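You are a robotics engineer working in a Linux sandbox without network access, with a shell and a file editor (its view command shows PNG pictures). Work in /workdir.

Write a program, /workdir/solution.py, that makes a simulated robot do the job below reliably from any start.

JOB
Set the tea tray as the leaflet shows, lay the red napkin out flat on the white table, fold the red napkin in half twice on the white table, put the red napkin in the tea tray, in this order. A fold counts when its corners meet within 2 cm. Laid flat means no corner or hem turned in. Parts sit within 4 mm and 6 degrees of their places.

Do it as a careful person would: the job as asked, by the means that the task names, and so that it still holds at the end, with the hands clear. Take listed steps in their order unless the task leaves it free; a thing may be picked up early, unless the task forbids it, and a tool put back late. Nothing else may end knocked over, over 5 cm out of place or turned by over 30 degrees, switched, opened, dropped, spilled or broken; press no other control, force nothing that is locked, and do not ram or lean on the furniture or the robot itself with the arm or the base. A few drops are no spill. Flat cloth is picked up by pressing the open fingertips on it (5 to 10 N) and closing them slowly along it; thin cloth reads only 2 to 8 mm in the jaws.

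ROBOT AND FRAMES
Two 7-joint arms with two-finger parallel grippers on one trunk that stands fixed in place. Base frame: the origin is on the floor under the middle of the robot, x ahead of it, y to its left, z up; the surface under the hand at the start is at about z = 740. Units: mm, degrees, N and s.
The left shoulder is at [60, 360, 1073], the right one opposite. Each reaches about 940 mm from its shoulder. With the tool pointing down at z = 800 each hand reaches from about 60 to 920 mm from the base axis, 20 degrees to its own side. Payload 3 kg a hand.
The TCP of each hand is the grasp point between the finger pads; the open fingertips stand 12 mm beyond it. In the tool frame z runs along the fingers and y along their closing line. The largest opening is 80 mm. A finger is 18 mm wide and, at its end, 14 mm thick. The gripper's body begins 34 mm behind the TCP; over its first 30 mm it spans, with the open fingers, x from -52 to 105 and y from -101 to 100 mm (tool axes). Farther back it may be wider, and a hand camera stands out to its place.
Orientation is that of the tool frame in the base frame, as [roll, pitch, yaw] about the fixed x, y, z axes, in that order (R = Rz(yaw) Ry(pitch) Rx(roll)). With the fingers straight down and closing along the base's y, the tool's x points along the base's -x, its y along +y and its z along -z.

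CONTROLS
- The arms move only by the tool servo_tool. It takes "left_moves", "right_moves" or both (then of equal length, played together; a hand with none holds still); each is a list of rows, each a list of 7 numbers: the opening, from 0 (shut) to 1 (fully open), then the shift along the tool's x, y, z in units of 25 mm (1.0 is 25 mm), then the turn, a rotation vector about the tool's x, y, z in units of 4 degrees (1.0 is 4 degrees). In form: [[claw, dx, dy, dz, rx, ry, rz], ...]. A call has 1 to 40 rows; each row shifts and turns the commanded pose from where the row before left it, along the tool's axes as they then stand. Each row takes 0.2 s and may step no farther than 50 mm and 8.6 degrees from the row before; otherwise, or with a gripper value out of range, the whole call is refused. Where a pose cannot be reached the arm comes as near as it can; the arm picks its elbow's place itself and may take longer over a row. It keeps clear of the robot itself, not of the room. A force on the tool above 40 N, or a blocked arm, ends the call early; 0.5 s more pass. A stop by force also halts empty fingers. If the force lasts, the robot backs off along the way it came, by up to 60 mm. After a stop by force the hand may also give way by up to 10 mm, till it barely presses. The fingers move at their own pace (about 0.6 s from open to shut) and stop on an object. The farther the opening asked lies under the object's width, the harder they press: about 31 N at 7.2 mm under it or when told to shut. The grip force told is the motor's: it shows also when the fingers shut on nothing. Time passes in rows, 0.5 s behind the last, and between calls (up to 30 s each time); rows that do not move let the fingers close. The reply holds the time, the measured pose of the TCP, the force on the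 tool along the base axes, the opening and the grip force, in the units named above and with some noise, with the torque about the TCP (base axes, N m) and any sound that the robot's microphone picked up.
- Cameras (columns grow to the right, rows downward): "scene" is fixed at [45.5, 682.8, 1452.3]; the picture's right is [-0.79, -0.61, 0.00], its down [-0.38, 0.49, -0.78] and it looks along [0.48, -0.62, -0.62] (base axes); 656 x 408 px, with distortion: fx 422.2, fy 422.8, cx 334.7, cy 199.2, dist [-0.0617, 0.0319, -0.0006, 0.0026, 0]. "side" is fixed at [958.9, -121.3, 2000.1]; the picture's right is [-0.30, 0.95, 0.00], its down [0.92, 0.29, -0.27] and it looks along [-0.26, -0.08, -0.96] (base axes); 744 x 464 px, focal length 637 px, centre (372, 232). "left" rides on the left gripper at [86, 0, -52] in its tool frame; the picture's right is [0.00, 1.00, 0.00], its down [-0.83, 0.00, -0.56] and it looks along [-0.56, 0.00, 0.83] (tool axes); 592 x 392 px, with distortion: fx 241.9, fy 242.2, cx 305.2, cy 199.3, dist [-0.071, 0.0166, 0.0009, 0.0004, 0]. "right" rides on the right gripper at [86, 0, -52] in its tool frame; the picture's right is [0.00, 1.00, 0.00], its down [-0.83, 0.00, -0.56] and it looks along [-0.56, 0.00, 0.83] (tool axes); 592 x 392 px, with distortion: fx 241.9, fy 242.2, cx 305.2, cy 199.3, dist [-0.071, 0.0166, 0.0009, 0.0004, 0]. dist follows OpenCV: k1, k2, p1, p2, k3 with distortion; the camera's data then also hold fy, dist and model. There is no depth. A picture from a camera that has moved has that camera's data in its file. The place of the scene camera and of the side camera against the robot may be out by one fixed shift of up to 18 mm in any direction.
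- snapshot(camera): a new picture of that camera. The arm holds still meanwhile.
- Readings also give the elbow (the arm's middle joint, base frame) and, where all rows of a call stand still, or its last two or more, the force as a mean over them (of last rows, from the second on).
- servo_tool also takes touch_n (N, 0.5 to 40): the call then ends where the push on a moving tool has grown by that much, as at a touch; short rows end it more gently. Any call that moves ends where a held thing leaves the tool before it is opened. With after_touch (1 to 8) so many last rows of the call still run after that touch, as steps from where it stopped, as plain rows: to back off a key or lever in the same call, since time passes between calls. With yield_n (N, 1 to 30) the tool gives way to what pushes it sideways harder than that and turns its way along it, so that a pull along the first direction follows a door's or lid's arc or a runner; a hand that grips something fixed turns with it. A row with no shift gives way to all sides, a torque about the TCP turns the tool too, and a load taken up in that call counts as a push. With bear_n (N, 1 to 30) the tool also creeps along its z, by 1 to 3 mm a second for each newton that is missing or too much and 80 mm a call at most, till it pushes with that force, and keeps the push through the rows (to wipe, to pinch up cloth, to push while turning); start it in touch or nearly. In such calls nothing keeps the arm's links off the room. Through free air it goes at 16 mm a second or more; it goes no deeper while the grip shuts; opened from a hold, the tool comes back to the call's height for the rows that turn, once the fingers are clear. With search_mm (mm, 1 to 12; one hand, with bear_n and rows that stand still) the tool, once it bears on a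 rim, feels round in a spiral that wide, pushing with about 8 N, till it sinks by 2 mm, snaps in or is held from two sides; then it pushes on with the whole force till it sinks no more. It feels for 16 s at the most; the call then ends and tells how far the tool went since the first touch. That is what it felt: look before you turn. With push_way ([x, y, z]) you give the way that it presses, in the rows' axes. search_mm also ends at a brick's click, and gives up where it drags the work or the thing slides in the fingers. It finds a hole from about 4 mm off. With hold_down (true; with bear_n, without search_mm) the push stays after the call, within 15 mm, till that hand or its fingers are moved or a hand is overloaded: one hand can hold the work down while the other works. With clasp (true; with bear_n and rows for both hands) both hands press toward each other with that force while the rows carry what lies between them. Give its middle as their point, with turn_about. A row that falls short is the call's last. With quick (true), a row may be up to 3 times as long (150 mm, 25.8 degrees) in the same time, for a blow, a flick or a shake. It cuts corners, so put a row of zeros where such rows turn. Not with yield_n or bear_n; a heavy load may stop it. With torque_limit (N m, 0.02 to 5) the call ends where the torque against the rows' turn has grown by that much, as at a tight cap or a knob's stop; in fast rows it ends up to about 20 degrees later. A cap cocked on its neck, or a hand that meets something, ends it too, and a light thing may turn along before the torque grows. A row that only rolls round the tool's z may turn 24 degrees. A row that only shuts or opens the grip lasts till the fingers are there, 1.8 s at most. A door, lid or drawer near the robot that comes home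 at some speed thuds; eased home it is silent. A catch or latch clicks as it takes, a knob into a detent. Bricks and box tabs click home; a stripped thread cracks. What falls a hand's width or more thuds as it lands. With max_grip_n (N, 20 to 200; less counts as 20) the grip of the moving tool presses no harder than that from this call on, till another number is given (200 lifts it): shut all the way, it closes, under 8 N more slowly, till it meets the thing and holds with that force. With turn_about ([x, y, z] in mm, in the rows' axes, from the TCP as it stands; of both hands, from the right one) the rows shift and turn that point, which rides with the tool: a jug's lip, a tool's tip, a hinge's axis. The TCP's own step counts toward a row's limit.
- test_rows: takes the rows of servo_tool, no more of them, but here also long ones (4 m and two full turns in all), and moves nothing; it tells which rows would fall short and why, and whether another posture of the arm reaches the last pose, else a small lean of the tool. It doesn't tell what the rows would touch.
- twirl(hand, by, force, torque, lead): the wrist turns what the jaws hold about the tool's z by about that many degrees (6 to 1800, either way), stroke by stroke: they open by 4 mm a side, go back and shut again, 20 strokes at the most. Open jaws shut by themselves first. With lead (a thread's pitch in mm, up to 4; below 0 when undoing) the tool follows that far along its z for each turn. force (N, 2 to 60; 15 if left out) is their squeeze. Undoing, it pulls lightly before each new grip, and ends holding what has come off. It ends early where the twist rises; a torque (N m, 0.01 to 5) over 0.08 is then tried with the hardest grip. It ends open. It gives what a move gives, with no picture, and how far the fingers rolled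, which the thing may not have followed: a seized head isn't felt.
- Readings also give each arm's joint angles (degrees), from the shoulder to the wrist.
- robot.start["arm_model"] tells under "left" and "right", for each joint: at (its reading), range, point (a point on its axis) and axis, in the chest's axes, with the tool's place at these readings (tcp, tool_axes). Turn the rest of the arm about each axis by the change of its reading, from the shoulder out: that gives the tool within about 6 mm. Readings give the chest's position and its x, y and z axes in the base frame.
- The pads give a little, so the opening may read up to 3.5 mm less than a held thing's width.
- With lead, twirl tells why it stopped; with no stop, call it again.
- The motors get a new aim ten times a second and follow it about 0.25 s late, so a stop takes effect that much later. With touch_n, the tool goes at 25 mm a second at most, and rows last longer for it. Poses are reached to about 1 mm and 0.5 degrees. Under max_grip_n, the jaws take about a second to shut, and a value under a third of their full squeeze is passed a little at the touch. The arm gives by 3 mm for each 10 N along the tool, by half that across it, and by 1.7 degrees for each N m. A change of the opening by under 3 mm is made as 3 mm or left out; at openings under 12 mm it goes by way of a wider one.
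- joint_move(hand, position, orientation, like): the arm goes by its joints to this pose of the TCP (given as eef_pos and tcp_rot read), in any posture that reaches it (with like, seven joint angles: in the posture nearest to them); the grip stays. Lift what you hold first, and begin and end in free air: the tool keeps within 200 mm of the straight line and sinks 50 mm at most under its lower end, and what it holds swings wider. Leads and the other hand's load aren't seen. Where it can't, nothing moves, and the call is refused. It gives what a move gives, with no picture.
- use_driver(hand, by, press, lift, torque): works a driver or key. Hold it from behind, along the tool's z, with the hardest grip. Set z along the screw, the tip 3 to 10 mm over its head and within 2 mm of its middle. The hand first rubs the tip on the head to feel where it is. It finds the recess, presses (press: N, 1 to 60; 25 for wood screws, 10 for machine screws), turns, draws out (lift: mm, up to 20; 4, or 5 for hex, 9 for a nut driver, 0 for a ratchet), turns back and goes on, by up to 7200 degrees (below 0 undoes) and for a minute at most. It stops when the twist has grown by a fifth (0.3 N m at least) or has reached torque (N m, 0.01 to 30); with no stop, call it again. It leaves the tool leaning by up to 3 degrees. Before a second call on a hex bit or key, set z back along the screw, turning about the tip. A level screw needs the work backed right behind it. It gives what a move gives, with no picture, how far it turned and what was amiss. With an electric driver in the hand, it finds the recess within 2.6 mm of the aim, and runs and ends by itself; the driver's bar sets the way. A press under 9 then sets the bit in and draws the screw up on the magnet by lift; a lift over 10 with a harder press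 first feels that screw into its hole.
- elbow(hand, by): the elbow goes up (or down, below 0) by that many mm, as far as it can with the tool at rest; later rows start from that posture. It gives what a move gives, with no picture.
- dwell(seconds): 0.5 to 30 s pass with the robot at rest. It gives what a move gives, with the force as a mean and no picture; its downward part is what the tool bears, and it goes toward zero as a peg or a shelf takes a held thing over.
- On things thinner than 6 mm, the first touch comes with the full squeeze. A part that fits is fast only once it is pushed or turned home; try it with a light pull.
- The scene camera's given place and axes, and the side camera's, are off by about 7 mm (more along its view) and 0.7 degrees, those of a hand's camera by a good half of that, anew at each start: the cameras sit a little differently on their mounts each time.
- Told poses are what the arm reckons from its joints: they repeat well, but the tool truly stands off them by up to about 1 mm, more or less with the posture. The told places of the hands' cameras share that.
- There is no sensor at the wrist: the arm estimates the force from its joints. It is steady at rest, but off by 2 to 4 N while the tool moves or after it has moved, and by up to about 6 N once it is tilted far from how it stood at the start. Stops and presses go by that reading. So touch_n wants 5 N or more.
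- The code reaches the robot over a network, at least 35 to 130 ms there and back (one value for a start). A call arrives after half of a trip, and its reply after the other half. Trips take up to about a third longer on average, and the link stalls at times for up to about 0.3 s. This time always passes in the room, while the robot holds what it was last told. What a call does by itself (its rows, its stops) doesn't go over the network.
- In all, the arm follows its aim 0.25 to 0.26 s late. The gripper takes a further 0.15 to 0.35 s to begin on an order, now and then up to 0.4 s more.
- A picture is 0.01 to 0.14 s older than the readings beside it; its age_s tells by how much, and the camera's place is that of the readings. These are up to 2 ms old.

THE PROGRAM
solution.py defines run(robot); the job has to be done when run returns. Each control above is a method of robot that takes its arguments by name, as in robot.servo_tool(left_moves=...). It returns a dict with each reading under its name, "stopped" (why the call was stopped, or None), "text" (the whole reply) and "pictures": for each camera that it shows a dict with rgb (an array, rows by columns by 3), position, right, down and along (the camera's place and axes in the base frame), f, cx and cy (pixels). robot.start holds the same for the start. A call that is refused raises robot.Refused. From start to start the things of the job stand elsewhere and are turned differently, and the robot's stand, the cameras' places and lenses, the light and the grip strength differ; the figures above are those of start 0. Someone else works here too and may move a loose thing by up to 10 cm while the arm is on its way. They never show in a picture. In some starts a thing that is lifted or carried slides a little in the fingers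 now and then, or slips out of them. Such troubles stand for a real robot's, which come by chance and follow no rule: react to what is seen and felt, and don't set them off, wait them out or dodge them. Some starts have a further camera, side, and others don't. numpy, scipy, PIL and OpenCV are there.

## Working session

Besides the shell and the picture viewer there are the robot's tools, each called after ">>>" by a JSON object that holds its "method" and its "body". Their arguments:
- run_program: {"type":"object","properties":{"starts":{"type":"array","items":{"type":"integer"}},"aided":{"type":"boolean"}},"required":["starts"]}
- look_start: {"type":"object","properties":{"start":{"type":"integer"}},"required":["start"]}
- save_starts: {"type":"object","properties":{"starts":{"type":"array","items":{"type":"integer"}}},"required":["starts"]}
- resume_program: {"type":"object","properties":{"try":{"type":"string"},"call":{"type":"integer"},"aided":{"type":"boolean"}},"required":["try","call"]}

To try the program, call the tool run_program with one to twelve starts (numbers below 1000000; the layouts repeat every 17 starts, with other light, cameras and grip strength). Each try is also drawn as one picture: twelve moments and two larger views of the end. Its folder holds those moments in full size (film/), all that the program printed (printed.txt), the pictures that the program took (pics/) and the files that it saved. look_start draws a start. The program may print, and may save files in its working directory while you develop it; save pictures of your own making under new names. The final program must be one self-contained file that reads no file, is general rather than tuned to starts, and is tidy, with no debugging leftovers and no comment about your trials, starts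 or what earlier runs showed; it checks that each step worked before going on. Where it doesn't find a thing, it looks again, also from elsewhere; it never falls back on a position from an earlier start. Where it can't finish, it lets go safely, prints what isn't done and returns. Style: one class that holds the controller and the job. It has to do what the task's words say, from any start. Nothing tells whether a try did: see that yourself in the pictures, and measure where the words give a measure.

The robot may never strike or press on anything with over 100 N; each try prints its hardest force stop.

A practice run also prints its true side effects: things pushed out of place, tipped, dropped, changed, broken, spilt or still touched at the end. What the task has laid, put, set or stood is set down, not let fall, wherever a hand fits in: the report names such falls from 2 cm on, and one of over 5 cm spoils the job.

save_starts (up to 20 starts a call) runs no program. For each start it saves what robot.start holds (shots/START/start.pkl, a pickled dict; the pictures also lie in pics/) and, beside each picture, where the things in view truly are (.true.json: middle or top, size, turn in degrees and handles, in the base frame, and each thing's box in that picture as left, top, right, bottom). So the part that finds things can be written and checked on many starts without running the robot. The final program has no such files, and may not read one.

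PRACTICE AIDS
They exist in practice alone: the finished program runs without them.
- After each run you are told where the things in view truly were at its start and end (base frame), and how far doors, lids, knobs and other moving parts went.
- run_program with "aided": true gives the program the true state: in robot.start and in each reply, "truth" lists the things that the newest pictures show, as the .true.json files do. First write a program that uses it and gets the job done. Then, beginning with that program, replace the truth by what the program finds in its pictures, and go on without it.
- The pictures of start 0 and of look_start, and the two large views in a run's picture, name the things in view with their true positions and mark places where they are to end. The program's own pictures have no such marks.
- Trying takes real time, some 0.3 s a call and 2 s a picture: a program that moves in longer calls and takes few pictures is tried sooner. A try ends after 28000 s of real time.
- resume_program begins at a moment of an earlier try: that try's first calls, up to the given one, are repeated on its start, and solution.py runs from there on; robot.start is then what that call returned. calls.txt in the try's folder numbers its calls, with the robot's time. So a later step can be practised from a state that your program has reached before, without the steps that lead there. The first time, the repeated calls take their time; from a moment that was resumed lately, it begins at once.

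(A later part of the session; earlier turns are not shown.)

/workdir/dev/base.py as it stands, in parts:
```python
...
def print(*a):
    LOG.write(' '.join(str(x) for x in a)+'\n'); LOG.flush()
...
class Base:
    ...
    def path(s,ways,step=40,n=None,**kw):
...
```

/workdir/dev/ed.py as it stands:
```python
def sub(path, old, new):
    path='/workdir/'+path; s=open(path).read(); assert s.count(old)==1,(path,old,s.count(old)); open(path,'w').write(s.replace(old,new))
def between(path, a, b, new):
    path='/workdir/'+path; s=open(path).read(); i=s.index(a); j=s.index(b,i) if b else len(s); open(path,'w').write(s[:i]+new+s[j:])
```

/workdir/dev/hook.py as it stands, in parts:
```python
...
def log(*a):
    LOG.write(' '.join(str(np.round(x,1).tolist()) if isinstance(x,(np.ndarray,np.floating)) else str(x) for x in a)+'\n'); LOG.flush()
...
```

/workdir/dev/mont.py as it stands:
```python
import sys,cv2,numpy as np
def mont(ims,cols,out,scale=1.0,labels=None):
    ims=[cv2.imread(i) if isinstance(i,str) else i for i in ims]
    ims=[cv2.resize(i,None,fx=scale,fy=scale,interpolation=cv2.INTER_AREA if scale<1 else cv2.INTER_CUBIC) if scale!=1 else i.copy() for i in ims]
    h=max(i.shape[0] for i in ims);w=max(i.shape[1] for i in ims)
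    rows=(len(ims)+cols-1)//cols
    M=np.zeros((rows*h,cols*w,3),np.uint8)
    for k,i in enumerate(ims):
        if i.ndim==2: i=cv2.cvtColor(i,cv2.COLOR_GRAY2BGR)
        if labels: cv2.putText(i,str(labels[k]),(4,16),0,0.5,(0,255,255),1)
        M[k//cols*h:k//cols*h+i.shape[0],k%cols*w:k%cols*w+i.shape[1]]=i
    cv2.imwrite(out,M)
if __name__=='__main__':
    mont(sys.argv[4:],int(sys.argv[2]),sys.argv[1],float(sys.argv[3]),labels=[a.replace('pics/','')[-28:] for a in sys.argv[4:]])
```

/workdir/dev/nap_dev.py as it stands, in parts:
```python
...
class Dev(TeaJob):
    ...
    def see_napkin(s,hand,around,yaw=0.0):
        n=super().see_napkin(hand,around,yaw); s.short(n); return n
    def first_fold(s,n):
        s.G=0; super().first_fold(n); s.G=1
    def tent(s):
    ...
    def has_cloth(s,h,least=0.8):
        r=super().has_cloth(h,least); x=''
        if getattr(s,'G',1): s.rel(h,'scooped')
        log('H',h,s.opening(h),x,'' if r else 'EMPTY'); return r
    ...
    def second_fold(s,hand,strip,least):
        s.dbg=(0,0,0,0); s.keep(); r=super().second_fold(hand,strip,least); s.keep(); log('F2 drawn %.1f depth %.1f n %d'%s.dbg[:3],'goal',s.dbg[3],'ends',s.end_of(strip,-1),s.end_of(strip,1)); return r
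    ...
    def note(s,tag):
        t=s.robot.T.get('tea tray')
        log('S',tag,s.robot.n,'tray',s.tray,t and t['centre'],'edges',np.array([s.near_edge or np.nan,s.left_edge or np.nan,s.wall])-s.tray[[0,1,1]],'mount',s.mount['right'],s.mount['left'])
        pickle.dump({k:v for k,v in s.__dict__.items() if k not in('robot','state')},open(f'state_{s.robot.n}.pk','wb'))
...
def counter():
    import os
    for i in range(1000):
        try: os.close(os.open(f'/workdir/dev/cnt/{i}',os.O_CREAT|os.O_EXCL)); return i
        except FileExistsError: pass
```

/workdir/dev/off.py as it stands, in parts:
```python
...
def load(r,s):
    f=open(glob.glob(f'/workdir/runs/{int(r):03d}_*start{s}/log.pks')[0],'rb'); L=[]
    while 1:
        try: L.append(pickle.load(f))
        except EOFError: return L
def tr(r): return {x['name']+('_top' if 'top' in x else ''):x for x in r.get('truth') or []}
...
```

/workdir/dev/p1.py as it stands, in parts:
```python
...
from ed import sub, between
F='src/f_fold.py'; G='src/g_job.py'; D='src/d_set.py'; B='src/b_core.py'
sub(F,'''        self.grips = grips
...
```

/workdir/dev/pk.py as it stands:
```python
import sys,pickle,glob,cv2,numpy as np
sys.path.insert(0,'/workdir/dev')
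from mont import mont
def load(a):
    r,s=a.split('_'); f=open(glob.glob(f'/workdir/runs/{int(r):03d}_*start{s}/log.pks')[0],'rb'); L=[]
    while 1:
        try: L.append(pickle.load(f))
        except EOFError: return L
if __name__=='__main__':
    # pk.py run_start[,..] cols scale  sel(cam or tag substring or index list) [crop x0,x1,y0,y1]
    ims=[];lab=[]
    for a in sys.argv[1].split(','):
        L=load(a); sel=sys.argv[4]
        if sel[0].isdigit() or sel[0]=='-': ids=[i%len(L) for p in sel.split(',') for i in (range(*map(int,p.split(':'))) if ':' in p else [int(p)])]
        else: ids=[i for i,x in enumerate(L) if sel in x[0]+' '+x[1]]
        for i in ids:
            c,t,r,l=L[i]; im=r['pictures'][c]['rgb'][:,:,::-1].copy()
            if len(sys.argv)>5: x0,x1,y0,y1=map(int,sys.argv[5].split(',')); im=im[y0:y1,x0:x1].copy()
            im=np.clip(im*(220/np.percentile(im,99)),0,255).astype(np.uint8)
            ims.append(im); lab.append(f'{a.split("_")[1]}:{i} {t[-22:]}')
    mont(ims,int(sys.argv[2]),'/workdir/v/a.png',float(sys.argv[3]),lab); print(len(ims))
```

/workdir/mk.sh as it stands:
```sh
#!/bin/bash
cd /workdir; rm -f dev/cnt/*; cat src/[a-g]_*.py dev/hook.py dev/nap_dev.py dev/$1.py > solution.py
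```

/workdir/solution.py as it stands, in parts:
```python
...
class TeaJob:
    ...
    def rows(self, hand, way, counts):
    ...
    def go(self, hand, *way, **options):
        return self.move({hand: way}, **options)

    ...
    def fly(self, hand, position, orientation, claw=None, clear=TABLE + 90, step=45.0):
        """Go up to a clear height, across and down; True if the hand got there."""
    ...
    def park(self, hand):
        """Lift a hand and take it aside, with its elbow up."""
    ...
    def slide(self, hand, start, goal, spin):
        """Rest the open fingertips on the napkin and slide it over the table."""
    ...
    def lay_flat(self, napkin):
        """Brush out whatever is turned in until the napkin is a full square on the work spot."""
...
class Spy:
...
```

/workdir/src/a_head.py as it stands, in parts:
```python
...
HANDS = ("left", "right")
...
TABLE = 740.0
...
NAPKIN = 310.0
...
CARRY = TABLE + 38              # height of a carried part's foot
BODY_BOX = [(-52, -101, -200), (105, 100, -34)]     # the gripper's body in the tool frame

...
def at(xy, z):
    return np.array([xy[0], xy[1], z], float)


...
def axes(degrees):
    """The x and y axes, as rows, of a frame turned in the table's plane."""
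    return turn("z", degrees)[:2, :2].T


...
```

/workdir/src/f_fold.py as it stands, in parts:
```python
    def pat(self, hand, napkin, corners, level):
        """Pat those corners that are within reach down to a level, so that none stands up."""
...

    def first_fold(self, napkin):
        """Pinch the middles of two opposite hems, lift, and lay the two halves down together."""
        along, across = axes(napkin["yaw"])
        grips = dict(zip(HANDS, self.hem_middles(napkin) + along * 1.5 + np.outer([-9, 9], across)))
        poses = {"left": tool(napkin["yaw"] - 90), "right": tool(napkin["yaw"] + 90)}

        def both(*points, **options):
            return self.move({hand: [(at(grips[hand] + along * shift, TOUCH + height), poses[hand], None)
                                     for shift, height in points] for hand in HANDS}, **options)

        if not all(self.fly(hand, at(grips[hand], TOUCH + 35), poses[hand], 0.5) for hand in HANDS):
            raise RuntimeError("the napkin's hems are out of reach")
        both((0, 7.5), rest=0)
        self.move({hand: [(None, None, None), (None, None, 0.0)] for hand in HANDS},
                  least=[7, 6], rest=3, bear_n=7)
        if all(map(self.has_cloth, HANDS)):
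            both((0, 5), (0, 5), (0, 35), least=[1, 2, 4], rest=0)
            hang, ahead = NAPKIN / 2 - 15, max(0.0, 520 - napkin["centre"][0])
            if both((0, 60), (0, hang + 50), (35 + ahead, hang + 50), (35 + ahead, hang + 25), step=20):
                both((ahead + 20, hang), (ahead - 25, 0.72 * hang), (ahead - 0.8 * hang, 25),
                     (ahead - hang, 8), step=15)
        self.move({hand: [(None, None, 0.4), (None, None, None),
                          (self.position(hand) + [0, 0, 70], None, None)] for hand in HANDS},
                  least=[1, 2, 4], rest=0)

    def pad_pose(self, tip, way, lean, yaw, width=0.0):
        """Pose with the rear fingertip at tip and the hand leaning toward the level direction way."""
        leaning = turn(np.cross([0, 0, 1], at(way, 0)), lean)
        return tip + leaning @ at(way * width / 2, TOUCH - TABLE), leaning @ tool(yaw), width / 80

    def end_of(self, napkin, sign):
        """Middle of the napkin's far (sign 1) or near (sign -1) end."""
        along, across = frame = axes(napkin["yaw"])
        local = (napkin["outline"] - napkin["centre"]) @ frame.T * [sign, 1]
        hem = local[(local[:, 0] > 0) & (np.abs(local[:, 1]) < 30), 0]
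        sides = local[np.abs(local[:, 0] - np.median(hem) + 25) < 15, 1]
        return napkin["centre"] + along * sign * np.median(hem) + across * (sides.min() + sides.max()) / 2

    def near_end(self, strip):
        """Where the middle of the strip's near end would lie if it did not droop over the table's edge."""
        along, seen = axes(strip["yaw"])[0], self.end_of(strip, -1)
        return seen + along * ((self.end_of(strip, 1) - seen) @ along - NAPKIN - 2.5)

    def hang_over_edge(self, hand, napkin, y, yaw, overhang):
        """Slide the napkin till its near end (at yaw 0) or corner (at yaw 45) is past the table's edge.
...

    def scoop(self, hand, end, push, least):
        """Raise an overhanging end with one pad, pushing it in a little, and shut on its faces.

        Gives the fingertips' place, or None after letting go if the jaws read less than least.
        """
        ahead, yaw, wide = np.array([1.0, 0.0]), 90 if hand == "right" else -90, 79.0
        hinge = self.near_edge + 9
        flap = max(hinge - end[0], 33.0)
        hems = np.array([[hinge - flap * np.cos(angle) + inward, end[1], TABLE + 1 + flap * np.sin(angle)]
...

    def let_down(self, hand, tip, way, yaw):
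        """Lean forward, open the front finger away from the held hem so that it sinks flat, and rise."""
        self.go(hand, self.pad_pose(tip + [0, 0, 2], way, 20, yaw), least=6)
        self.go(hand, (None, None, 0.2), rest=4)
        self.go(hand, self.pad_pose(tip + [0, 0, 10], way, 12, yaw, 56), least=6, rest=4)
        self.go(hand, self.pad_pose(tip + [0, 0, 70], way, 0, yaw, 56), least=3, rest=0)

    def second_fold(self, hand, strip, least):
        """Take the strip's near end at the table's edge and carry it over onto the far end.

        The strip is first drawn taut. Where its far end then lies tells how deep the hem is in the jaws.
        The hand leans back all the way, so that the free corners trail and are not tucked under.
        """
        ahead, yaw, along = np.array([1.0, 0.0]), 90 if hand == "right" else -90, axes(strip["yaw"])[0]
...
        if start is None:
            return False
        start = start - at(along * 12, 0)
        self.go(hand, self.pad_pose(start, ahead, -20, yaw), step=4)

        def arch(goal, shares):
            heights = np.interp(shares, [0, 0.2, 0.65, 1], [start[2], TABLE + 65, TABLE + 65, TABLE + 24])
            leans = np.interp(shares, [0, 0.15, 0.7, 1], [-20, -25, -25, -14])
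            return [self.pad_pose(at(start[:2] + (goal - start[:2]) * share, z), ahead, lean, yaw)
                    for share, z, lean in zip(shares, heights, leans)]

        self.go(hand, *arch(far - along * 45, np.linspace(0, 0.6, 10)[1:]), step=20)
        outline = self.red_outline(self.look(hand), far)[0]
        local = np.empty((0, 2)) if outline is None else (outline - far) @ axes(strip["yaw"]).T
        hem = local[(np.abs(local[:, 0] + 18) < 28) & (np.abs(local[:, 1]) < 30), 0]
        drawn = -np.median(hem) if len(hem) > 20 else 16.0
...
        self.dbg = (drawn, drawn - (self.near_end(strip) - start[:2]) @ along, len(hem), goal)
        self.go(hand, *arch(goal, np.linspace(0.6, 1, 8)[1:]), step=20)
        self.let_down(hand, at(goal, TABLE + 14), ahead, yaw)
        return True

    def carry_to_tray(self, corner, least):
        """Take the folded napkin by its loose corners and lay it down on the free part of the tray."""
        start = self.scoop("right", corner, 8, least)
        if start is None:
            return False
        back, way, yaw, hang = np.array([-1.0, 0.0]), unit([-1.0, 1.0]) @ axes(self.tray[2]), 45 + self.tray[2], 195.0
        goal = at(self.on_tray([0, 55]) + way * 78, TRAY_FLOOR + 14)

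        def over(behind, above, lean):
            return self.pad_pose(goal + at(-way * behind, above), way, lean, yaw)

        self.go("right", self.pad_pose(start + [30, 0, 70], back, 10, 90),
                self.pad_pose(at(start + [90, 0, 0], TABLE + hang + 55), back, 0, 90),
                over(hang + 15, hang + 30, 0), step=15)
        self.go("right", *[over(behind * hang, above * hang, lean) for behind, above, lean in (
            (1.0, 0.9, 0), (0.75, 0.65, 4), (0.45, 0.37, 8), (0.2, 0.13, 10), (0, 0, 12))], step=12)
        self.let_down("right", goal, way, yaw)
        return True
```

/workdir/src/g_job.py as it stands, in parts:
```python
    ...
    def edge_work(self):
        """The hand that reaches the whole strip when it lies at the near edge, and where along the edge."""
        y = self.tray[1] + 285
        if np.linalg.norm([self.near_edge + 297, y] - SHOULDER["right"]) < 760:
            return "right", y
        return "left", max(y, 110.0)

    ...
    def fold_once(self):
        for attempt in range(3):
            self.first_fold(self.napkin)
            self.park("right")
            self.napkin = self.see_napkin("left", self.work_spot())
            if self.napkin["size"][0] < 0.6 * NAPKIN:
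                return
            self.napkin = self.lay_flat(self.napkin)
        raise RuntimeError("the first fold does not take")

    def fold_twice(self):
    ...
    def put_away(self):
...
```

```bash
cd /workdir; cat > dev/f2.py <<'E'
from off import *
import re
for R_ in sys.argv[1:]:
  for d in sorted(glob.glob(f'/workdir/runs/{int(R_):03d}_*')):
    r,s=d.split('/')[-1].split('_')[0],d.split('start')[-1]
    t=open(d+'/log.txt').read(); f=re.findall(r'^F2 drawn (\S+) depth (\S+) n \d+ goal \[(\S+),',t,re.M)
    if not f: continue
    L=load(r,s); ids=[i for i,x in enumerate(L) if x[1].startswith('second_fold')]
    if not ids: continue
    i=ids[-1]; C=[np.array(tr(L[k][2])['red napkin']['own_corners']) for k in(i-2,i-1,i,i+1)]
    far=[(c[0,0]+c[3,0])/2 for c in C]; h=L[i][0]
    def loc(k,c):
        st=L[k][3]; Rm=Rotation.from_euler('xyz',st[h+'_tcp_rot'],degrees=True).as_matrix(); l=(c[1:3]-st[h+'_eef_pos'])@Rm
        return (12-l[:,2]).round()
    print(r,s,h[0],'drawn',f[-1][0],'far moves',np.array(far[1:])-far[0],'hem@scoop',loc(i-1,C[1]),'@mid',loc(i,C[2]),'end c1,c2 - goal',(C[3][1:3,0]-float(f[-1][2])).round(),'c0-c1 %d c3-c2 %d'%(C[3][0,0]-C[3][1,0],C[3][3,0]-C[3][2,0]), 'far meas-true %.1f'%(float(f[-1][2])+float(f[-1][0])+(38 if int(r)>72 else 29)-far[0]))
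E
cd dev; python3 f2.py 72 73
```

```text
072 55 r drawn 22.5 far moves [ -5.  -19.5 -21. ] hem@scoop [ 18. -13.] @mid [14. -2.] end c1,c2 - goal [39. 19.] c0-c1 -4 c3-c2 8 far meas-true -0.3
072 56 r drawn 19.5 far moves [ -3.5 -18.   -9.5] hem@scoop [-11. -35.] @mid [-17. -12.] end c1,c2 - goal [ -18. -105.] c0-c1 60 c3-c2 140 far meas-true 0.6
072 57 r drawn 3.3 far moves [ 1. -4. 19.] hem@scoop [ 11. -17.] @mid [  8. -19.] end c1,c2 - goal [  27. -140.] c0-c1 28 c3-c2 187 far meas-true 0.6
072 58 r drawn 12.0 far moves [  0.  -12.   -8.5] hem@scoop [ 12. -14.] @mid [  8. -18.] end c1,c2 - goal [49. 44.] c0-c1 -13 c3-c2 -16 far meas-true 0.3
072 59 r drawn 13.5 far moves [  0.5 -11.5 -11.5] hem@scoop [ 12. -10.] @mid [  7. -14.] end c1,c2 - goal [43. 37.] c0-c1 -6 c3-c2 -9 far meas-true -1.9
072 60 l drawn 13.5 far moves [ -1. -14. -14.] hem@scoop [  7. -10.] @mid [  5. -14.] end c1,c2 - goal [44. 39.] c0-c1 -11 c3-c2 -13 far meas-true -1.2
072 61 l drawn 13.5 far moves [ -1.  -13.5 -13. ] hem@scoop [ 7. -5.] @mid [16. -1.] end c1,c2 - goal [42. 37.] c0-c1 -6 c3-c2 -9 far meas-true -2.7
072 63 r drawn 28.5 far moves [ -8. -24.  -4.] hem@scoop [ 13. -31.] @mid [  3. -15.] end c1,c2 - goal [  31. -181.] c0-c1 28 c3-c2 232 far meas-true -1.6
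072 64 l drawn 13.5 far moves [ -0.5 -13.  -13. ] hem@scoop [13. -0.] @mid [18. -3.] end c1,c2 - goal [44. 35.] c0-c1 -8 c3-c2 -9 far meas-true -1.7
072 66 r drawn 13.5 far moves [  0. -12. -12.] hem@scoop [ 7. -6.] @mid [ 7. -9.] end c1,c2 - goal [44. 42.] c0-c1 -10 c3-c2 -14 far meas-true -0.1
072 67 r drawn 15.0 far moves [ -1.  -15.5 -15.5] hem@scoop [  2. -10.] @mid [  5. -11.] end c1,c2 - goal [47. 45.] c0-c1 -13 c3-c2 -16 far meas-true -3.0
073 68 l drawn 25.9 far moves [-10.5 -24.5 -25.5] hem@scoop [24. 16.] @mid [23. 17.] end c1,c2 - goal [41. 26.] c0-c1 2 c3-c2 11 far meas-true -1.3
073 69 l drawn -0.0 far moves [ 0. -5. -5.] hem@scoop [12. 14.] @mid [11.  6.] end c1,c2 - goal [33. 28.] c0-c1 5 c3-c2 3 far meas-true -1.9
073 70 r drawn 27.0 far moves [ -9.5 -24.5 -24.5] hem@scoop [17.  8.] @mid [11. -0.] end c1,c2 - goal [36. 28.] c0-c1 9 c3-c2 11 far meas-true -1.8
073 71 l drawn 6.0 far moves [ 0.  -9.5 -9.5] hem@scoop [12. 15.] @mid [9. 8.] end c1,c2 - goal [32. 24.] c0-c1 8 c3-c2 8 far meas-true -1.6
073 72 r drawn 6.0 far moves [ 0.  -5.5 -5.5] hem@scoop [11. 13.] @mid [13.  6.] end c1,c2 - goal [32. 25.] c0-c1 12 c3-c2 12 far meas-true -2.1
073 73 r drawn 10.5 far moves [  0. -10. -10.] hem@scoop [18. 23.] @mid [20. 20.] end c1,c2 - goal [34. 29.] c0-c1 10 c3-c2 8 far meas-true -2.2
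073 74 r drawn 7.5 far moves [ 0. -7. -7.] hem@scoop [17.  9.] @mid [18.  2.] end c1,c2 - goal [35. 29.] c0-c1 8 c3-c2 7 far meas-true -0.9
073 75 r drawn -0.0 far moves [ 0. -1.  0.] hem@scoop [12.  4.] @mid [15.  5.] end c1,c2 - goal [44. 18.] c0-c1 -1 c3-c2 25 far meas-true -5.5
073 76 r drawn 6.0 far moves [ 0. -8. -8.] hem@scoop [19. 10.] @mid [20. 10.] end c1,c2 - goal [33. 30.] c0-c1 10 c3-c2 5 far meas-true -3.3
073 77 l drawn 23.8 far moves [-10.5 -24.5 -25.5] hem@scoop [28. 19.] @mid [24. 19.] end c1,c2 - goal [40. 25.] c0-c1 3 c3-c2 11 far meas-true -3.5
073 78 l drawn 12.0 far moves [  0. -10. -10.] hem@scoop [15. 20.] @mid [16.  7.] end c1,c2 - goal [32. 28.] c0-c1 14 c3-c2 10 far meas-true -1.5
073 79 l drawn 12.0 far moves [ 0. -7. -7.] hem@scoop [11.  2.] @mid [14. -1.] end c1,c2 - goal [36. 30.] c0-c1 11 c3-c2 10 far meas-true -0.2
```

```bash
cd /workdir; python3 dev/pk.py 73_68,73_70,73_77,73_69,73_72,73_76 3 1 "scoop/second" ; python3 - <<'E'
import sys; sys.path.insert(0,'/workdir/dev')
from pk import *
print([x[1] for x in load('73_68')][-22:])
E
```

```text
6
['see_napkin/see_napkin/lay_flat/lay_out', 'see_napkin/see_napkin/lay_flat/lay_out', 'see_napkin/see_napkin/lay_flat/lay_out', 'see_napkin/see_napkin/lay_flat/lay_out', 'see_napkin/see_napkin/lay_flat/lay_out', 'see_napkin/see_napkin/lay_flat/lay_out', 'see_napkin/see_napkin/lay_flat/lay_out', 'see_napkin/see_napkin/lay_flat/lay_out', 'see_napkin/see_napkin/hem_middles/first_fold', 'see_napkin/see_napkin/hem_middles/first_fold', 'see_napkin/see_napkin/fold_once', 'see_napkin/see_napkin/fold_twice', 'see_napkin/see_napkin/hang_over_edge/fold_twice', 'rel/has_cloth/scoop/second_fold/second_fold scooped', 'second_fold/second_fold/fold_twice', 'see_napkin/see_napkin/fold_twice', 'see_napkin/see_napkin/fold_twice',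 'see_napkin/see_napkin/put_away', 'see_napkin/see_napkin/hang_over_edge/put_away', 'rel/has_cloth/scoop/carry_to_tray/put_away scooped', 'see_napkin/see_napkin/put_away', 'see_napkin/see_napkin/put_away']
```

View /workdir/v/a.png

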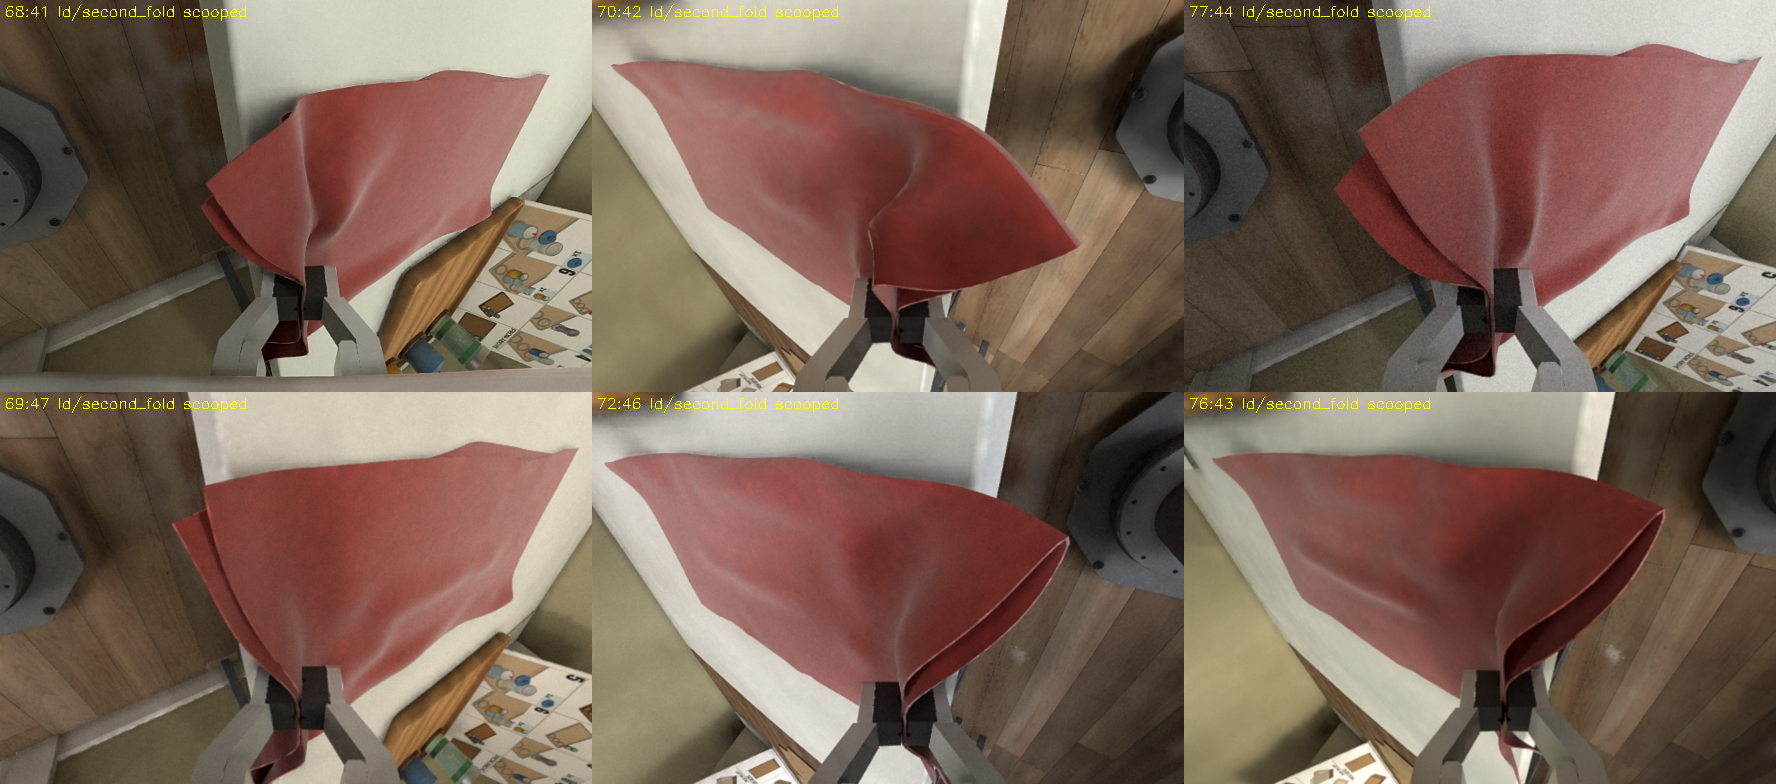

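```bash
cd /workdir; python3 - <<'E'
import sys; sys.path.insert(0,'/workdir/dev')
from pk import *
L=load('73_75')
for i,x in enumerate(L[-17:],len(L)-17):
    t=[q for q in x[2].get('truth') or [] if q['name']=='red napkin']
    print(i,x[0],x[1][-40:],t and np.array(t[0]['own_corners'],int).tolist())
E
grep "first_fold" runs/073_start75/log.txt | grep -v snap | cut -c1-170 | tail -16; python3 dev/pk.py 73_75 3 1 -15,-13,-12,-10,-9,-7
```

```text
38 left napkin/see_napkin/hem_middles/first_fold [[610, 138, 741], [612, 451, 741], [308, 454, 742], [303, 148, 741]]
39 left napkin/see_napkin/hem_middles/first_fold [[610, 138, 741], [612, 451, 741], [308, 454, 742], [303, 148, 741]]
40 left see_napkin/see_napkin/fold_once [[523, 138, 742], [523, 453, 742], [549, 445, 741], [516, 139, 741]]
41 right see_napkin/see_napkin/fold_twice [[598, 377, 742], [281, 362, 742], [287, 387, 741], [598, 371, 741]]
42 right kin/see_napkin/hang_over_edge/fold_twice [[548, 256, 742], [234, 229, 741], [240, 254, 740], [548, 250, 741]]
43 right th/scoop/second_fold/second_fold scooped [[548, 256, 742], [240, 227, 759], [240, 248, 751], [548, 250, 741]]
44 right second_fold/second_fold/fold_twice [[547, 256, 742], [391, 233, 819], [390, 251, 808], [547, 250, 741]]
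45 right see_napkin/see_napkin/fold_twice [[548, 256, 742], [549, 227, 743], [523, 251, 744], [548, 250, 741]]
46 right see_napkin/see_napkin/fold_twice [[548, 256, 742], [549, 227, 743], [523, 251, 744], [548, 250, 741]]
47 right see_napkin/see_napkin/put_away [[262, 202, 742], [281, 221, 743], [284, 187, 745], [266, 206, 741]]
48 right apkin/see_napkin/hang_over_edge/put_away [[220, 176, 736], [239, 195, 742], [241, 161, 745], [224, 180, 736]]
49 right oth/scoop/carry_to_tray/put_away scooped [[261, 180, 761], [246, 197, 756], [256, 163, 763], [257, 181, 759]]
50 right see_napkin/see_napkin/put_away [[235, 178, 750], [242, 197, 745], [245, 163, 746], [233, 181, 749]]
51 right apkin/see_napkin/hang_over_edge/put_away [[224, 174, 747], [231, 194, 744], [236, 160, 746], [222, 177, 746]]
52 right oth/scoop/carry_to_tray/put_away scooped [[247, 177, 789], [248, 196, 783], [249, 160, 781], [249, 179, 777]]
53 right see_napkin/see_napkin/put_away [[438, 38, 756], [458, 41, 751], [440, 14, 754], [444, 32, 751]]
54 right see_napkin/see_napkin/put_away [[438, 38, 755], [458, 41, 751], [440, 14, 754], [444, 32, 751]]
  #155 [304] <genexpr>/first_fold left n=10 [464.9, 450.6, 787.6] [179.8, -0.1, 89.3] F [-0.5, 1.3, -1.5] open 40.5 
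  #156 [309] <genexpr>/first_fold right n=18 [458.9, 159.8, 786.8] [180.0, -0.2, -90.7] F [1.7, 2.3, -1.5] open 39.5 
  #157 [310] both/first_fold left n=1 [464.0, 450.6, 759.6] [179.9, 0.0, 89.4] F [0.6, 1.1, 0.6] open 40.5 
  #157 [310] both/first_fold right n=1 [460.3, 160.1, 760.7] [-179.9, 0.2, -90.3] F [0.1, -0.8, -1.7] open 39.5 
  #158 [316] first_fold/first_fold left n=16 [464.0, 450.2, 753.6] [179.8, 0.1, 89.6] F [0.1, 0.9, 7.0] open 1.3 
  #158 [316] first_fold/first_fold right n=16 [461.1, 160.4, 753.7] [-180.0, 0.3, -90.4] F [0.6, 2.8, 6.7] open 1.9 
  #159 [318] both/first_fold left n=7 [463.2, 451.1, 785.0] [-179.9, -0.3, 89.6] F [0.3, 0.1, -2.1] open 1.3 
  #159 [318] both/first_fold right n=7 [459.1, 158.9, 782.4] [-179.9, -0.4, -90.4] F [-0.6, 3.2, -2.6] open 1.9 
  #160 [322] both/first_fold left n=18 [563.5, 449.6, 917.9] [-180.0, 0.3, 89.3] F [1.1, -0.8, 0.7] open 1.3 
  #160 [322] both/first_fold right n=18 [560.1, 158.3, 918.3] [179.8, 0.1, -90.4] F [-0.7, 1.9, -2.6] open 1.9 
  #161 [327] both/first_fold left n=20 [387.7, 451.3, 760.2] [-179.8, 0.0, 89.3] F [0.8, 0.0, 0.9] open 1.3 
  #161 [327] both/first_fold right n=20 [384.6, 161.0, 759.6] [179.9, 0.1, -90.4] F [0.7, 2.4, -2.6] open 1.9 
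  #162 [330] first_fold/first_fold left n=7 [387.5, 451.6, 830.0] [-179.7, -0.1, 89.3] F [0.7, 1.2, -0.8] open 32.5 
  #162 [330] first_fold/first_fold right n=7 [384.9, 160.3, 829.1] [179.8, 0.1, -90.5] F [0.9, 0.4, -2.8] open 31.9 
6
```

View /workdir/v/a.png

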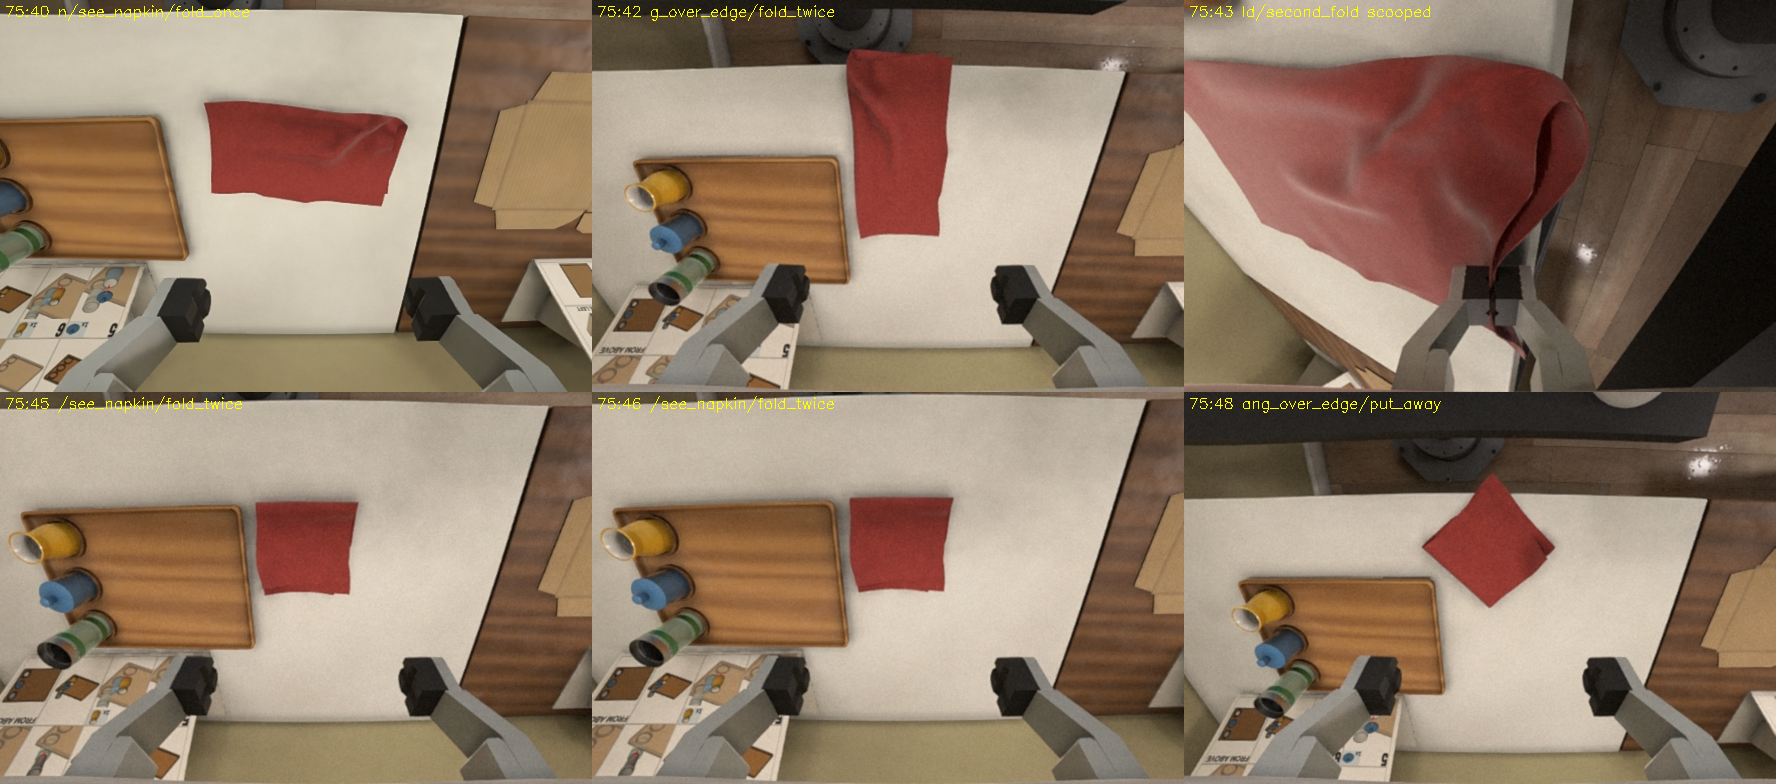

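```bash
cd /workdir; cat > /tmp/e.py <<'E'
import sys; sys.path.insert(0,'/workdir/dev')
from ed import *
sub('src/a_head.py','''BODY_BOX =''','''# The way of the fingertip that raises an overhanging hem: ahead of the table's edge, above the table.
SCOOP = [(-10, -23), (-8, -18), (-7, -8), (-5, -2), (-2, 4), (2, 9), (6, 16)]
BODY_BOX =''')
between('src/f_fold.py','    def scoop(','    def let_down(','''    def edge_pose(self, hand, y, tip, lean, width=0.0):
        """Pose with the rear fingertip at tip, which is counted ahead and up from the table's edge."""
        return self.pad_pose(np.array([self.near_edge + tip[0], y, TABLE + tip[1]]), np.array([1.0, 0.0]),
                             lean, 90 if hand == "right" else -90, width)

    def scoop(self, hand, y, least):
        """Raise an overhanging end with one pad and shut on its faces; lets go if the jaws read under least."""
        path = np.array(self.path, float)
        if not self.fly(hand, *self.edge_pose(hand, y, (-32, 45), -12, 79), clear=TABLE + 130):
            raise RuntimeError("the table's edge is out of reach")
        for lean in (-32, -29, -26, -23):
            way = [self.edge_pose(hand, y, (-32, -2), -12, 79),
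                   self.edge_pose(hand, y, (-29, 0.6 * lean - 4), lean + 5, 79),
                   *[self.edge_pose(hand, y, tip, lean, 79) for tip in path[:-1]]]
            if self.in_reach(hand, way):
                break
        if self.go(hand, *way, step=6, rest=1, touch_n=18):
            widths = np.linspace(79, 0, 11)
            self.go(hand, *[self.edge_pose(hand, y, tip, lean, widths[max(0, i - 2)])[:2] + (widths[min(i, 10)] / 80,)
                            for i, tip in enumerate(np.linspace(*path[-2:], 13)) if i], step=6)
            if self.has_cloth(hand, least):
                return True
        self.let_go(hand, y)
        return False

    def let_go(self, hand, y):
        """Open the jaws at the table's edge and draw the pad out from under the cloth."""
        self.go(hand, self.edge_pose(hand, y, (0, 14), -20, 79), self.edge_pose(hand, y, (-20, 4), -16, 79),
                self.edge_pose(hand, y, (-40, 0), -12, 79), self.edge_pose(hand, y, (-40, 45), -12, 79),
                least=[10, 4, 4, 2])

''')
sub('src/f_fold.py','''        far, start = self.end_of(strip, 1), self.scoop(hand, self.near_end(strip), 3, least)
        if start is None:
            return False
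        start = start - at(along * 12, 0)
''','''        far, y = self.end_of(strip, 1), self.near_end(strip)[1]
        if not self.scoop(hand, y, least):
            return False
        start = np.array([self.near_edge - 3, y, TABLE + 16])
''')
sub('src/f_fold.py','''        goal = far - along * (drawn + 38) + axes(strip["yaw"])[1] * 1
        self.dbg = (drawn, drawn - (self.near_end(strip) - start[:2]) @ along, len(hem), goal)
''','''        goal = far - along * (drawn + 26) + axes(strip["yaw"])[1] * 3
        self.dbg = (drawn, drawn - (self.near_end(strip) - start[:2]) @ along, len(hem), goal)
        if drawn > self.most:
            self.go(hand, *arch(far - along * 45, np.linspace(0.6, 0, 10)[1:]), step=20)
            self.let_go(hand, y)
            return False
''')
sub('src/f_fold.py','''        start = self.scoop("right", corner, 8, least)
        if start is None:
            return False
''','''        if not self.scoop("right", corner[1], least):
            return False
        start = np.array([self.near_edge + 9, corner[1], TABLE + 20])
''')
sub('src/f_fold.py','''        if all(map(self.has_cloth, HANDS)):''','''        if all([self.has_cloth(hand, least) for hand in HANDS]):''')
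sub('src/f_fold.py','def first_fold(self, napkin):','def first_fold(self, napkin, least):')
sub('src/g_job.py','''        for attempt in range(3):
            self.first_fold(self.napkin)''','''        for least in (1.65, 1.55, 0.8, 0.8):
            self.first_fold(self.napkin, least)''')
sub('dev/nap_dev.py','''    def first_fold(s,n):
        s.G=0; super().first_fold(n); s.G=1''','''    path=SCOOP; most=99
    def in_reach(s,hand,way):
        r=super().in_reach(hand,way)
        if not r: log('R',s.robot.test_rows(**{hand + "_moves": s.rows(hand, way, [2] * len(way))})['text'][:400].replace('\\n',' '))
        return r
    def first_fold(s,n,least):
        s.G=0; super().first_fold(n,least); s.G=1''')
E
python3 /tmp/e.py && cat > dev/e41.py <<'E'
PATHS={'B':SCOOP,'C':[(-9,-23),(-6,-16),(-4,-8),(-3,0),(-1,5),(2,9),(6,16)],'D':[(-11,-23),(-9,-18),(-8,-10),(-6,-3),(-4,3),(-1,8),(3,16)]}
def run(robot):
    s=Dev(Spy(robot)); k=counter()
    try:
        for f,tag in((s.set_tray,'set'),(s.lay_out,'flat'),(s.fold_once,'fold1')):
            f(); s.note(tag)
        if k%4==0 and s.near_edge>270:
            if k%8==0:
                s.fold_twice(); s.note('fold2'); s.park('right')
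            log('S undo'); s.napkin=s.lay_flat(s.see_napkin('left',s.napkin['centre'])); s.note('flat2')
            return
        hand, y = s.edge_work()
        if hand == "right": s.park("left")
        spot = np.array([s.near_edge + NAPKIN / 2 + 25, max(y, s.napkin["centre"][1])])
        s.slide(hand, s.napkin["centre"], spot, 90 - s.napkin["yaw"])
        s.napkin = s.see_napkin(hand, spot)
        for i in range(4):
            v='BCD'[(i+k)%3]; s.path=PATHS[v]; s.most=-99 if i<3 else 99; log('V',v)
            strip = s.hang_over_edge(hand, s.napkin, y, 0, 22)[0]
            carried = s.second_fold(hand, strip, 0.8)
            s.napkin = s.see_napkin(hand, strip["centre"] + [70 * carried, 0])
        s.pat(hand, s.napkin, s.napkin["corners"][2:3], TABLE + 5)
        s.napkin = s.see_napkin(hand, s.napkin["centre"]); s.note('fold2')
        s.path=PATHS['B']; s.put_away(); s.note('end')
    except RuntimeError as e: log('S FAILED',e)
E
./mk.sh e41 && python3 -c "import ast;ast.parse(open('solution.py').read())" && echo ok
```

```text
ok
```

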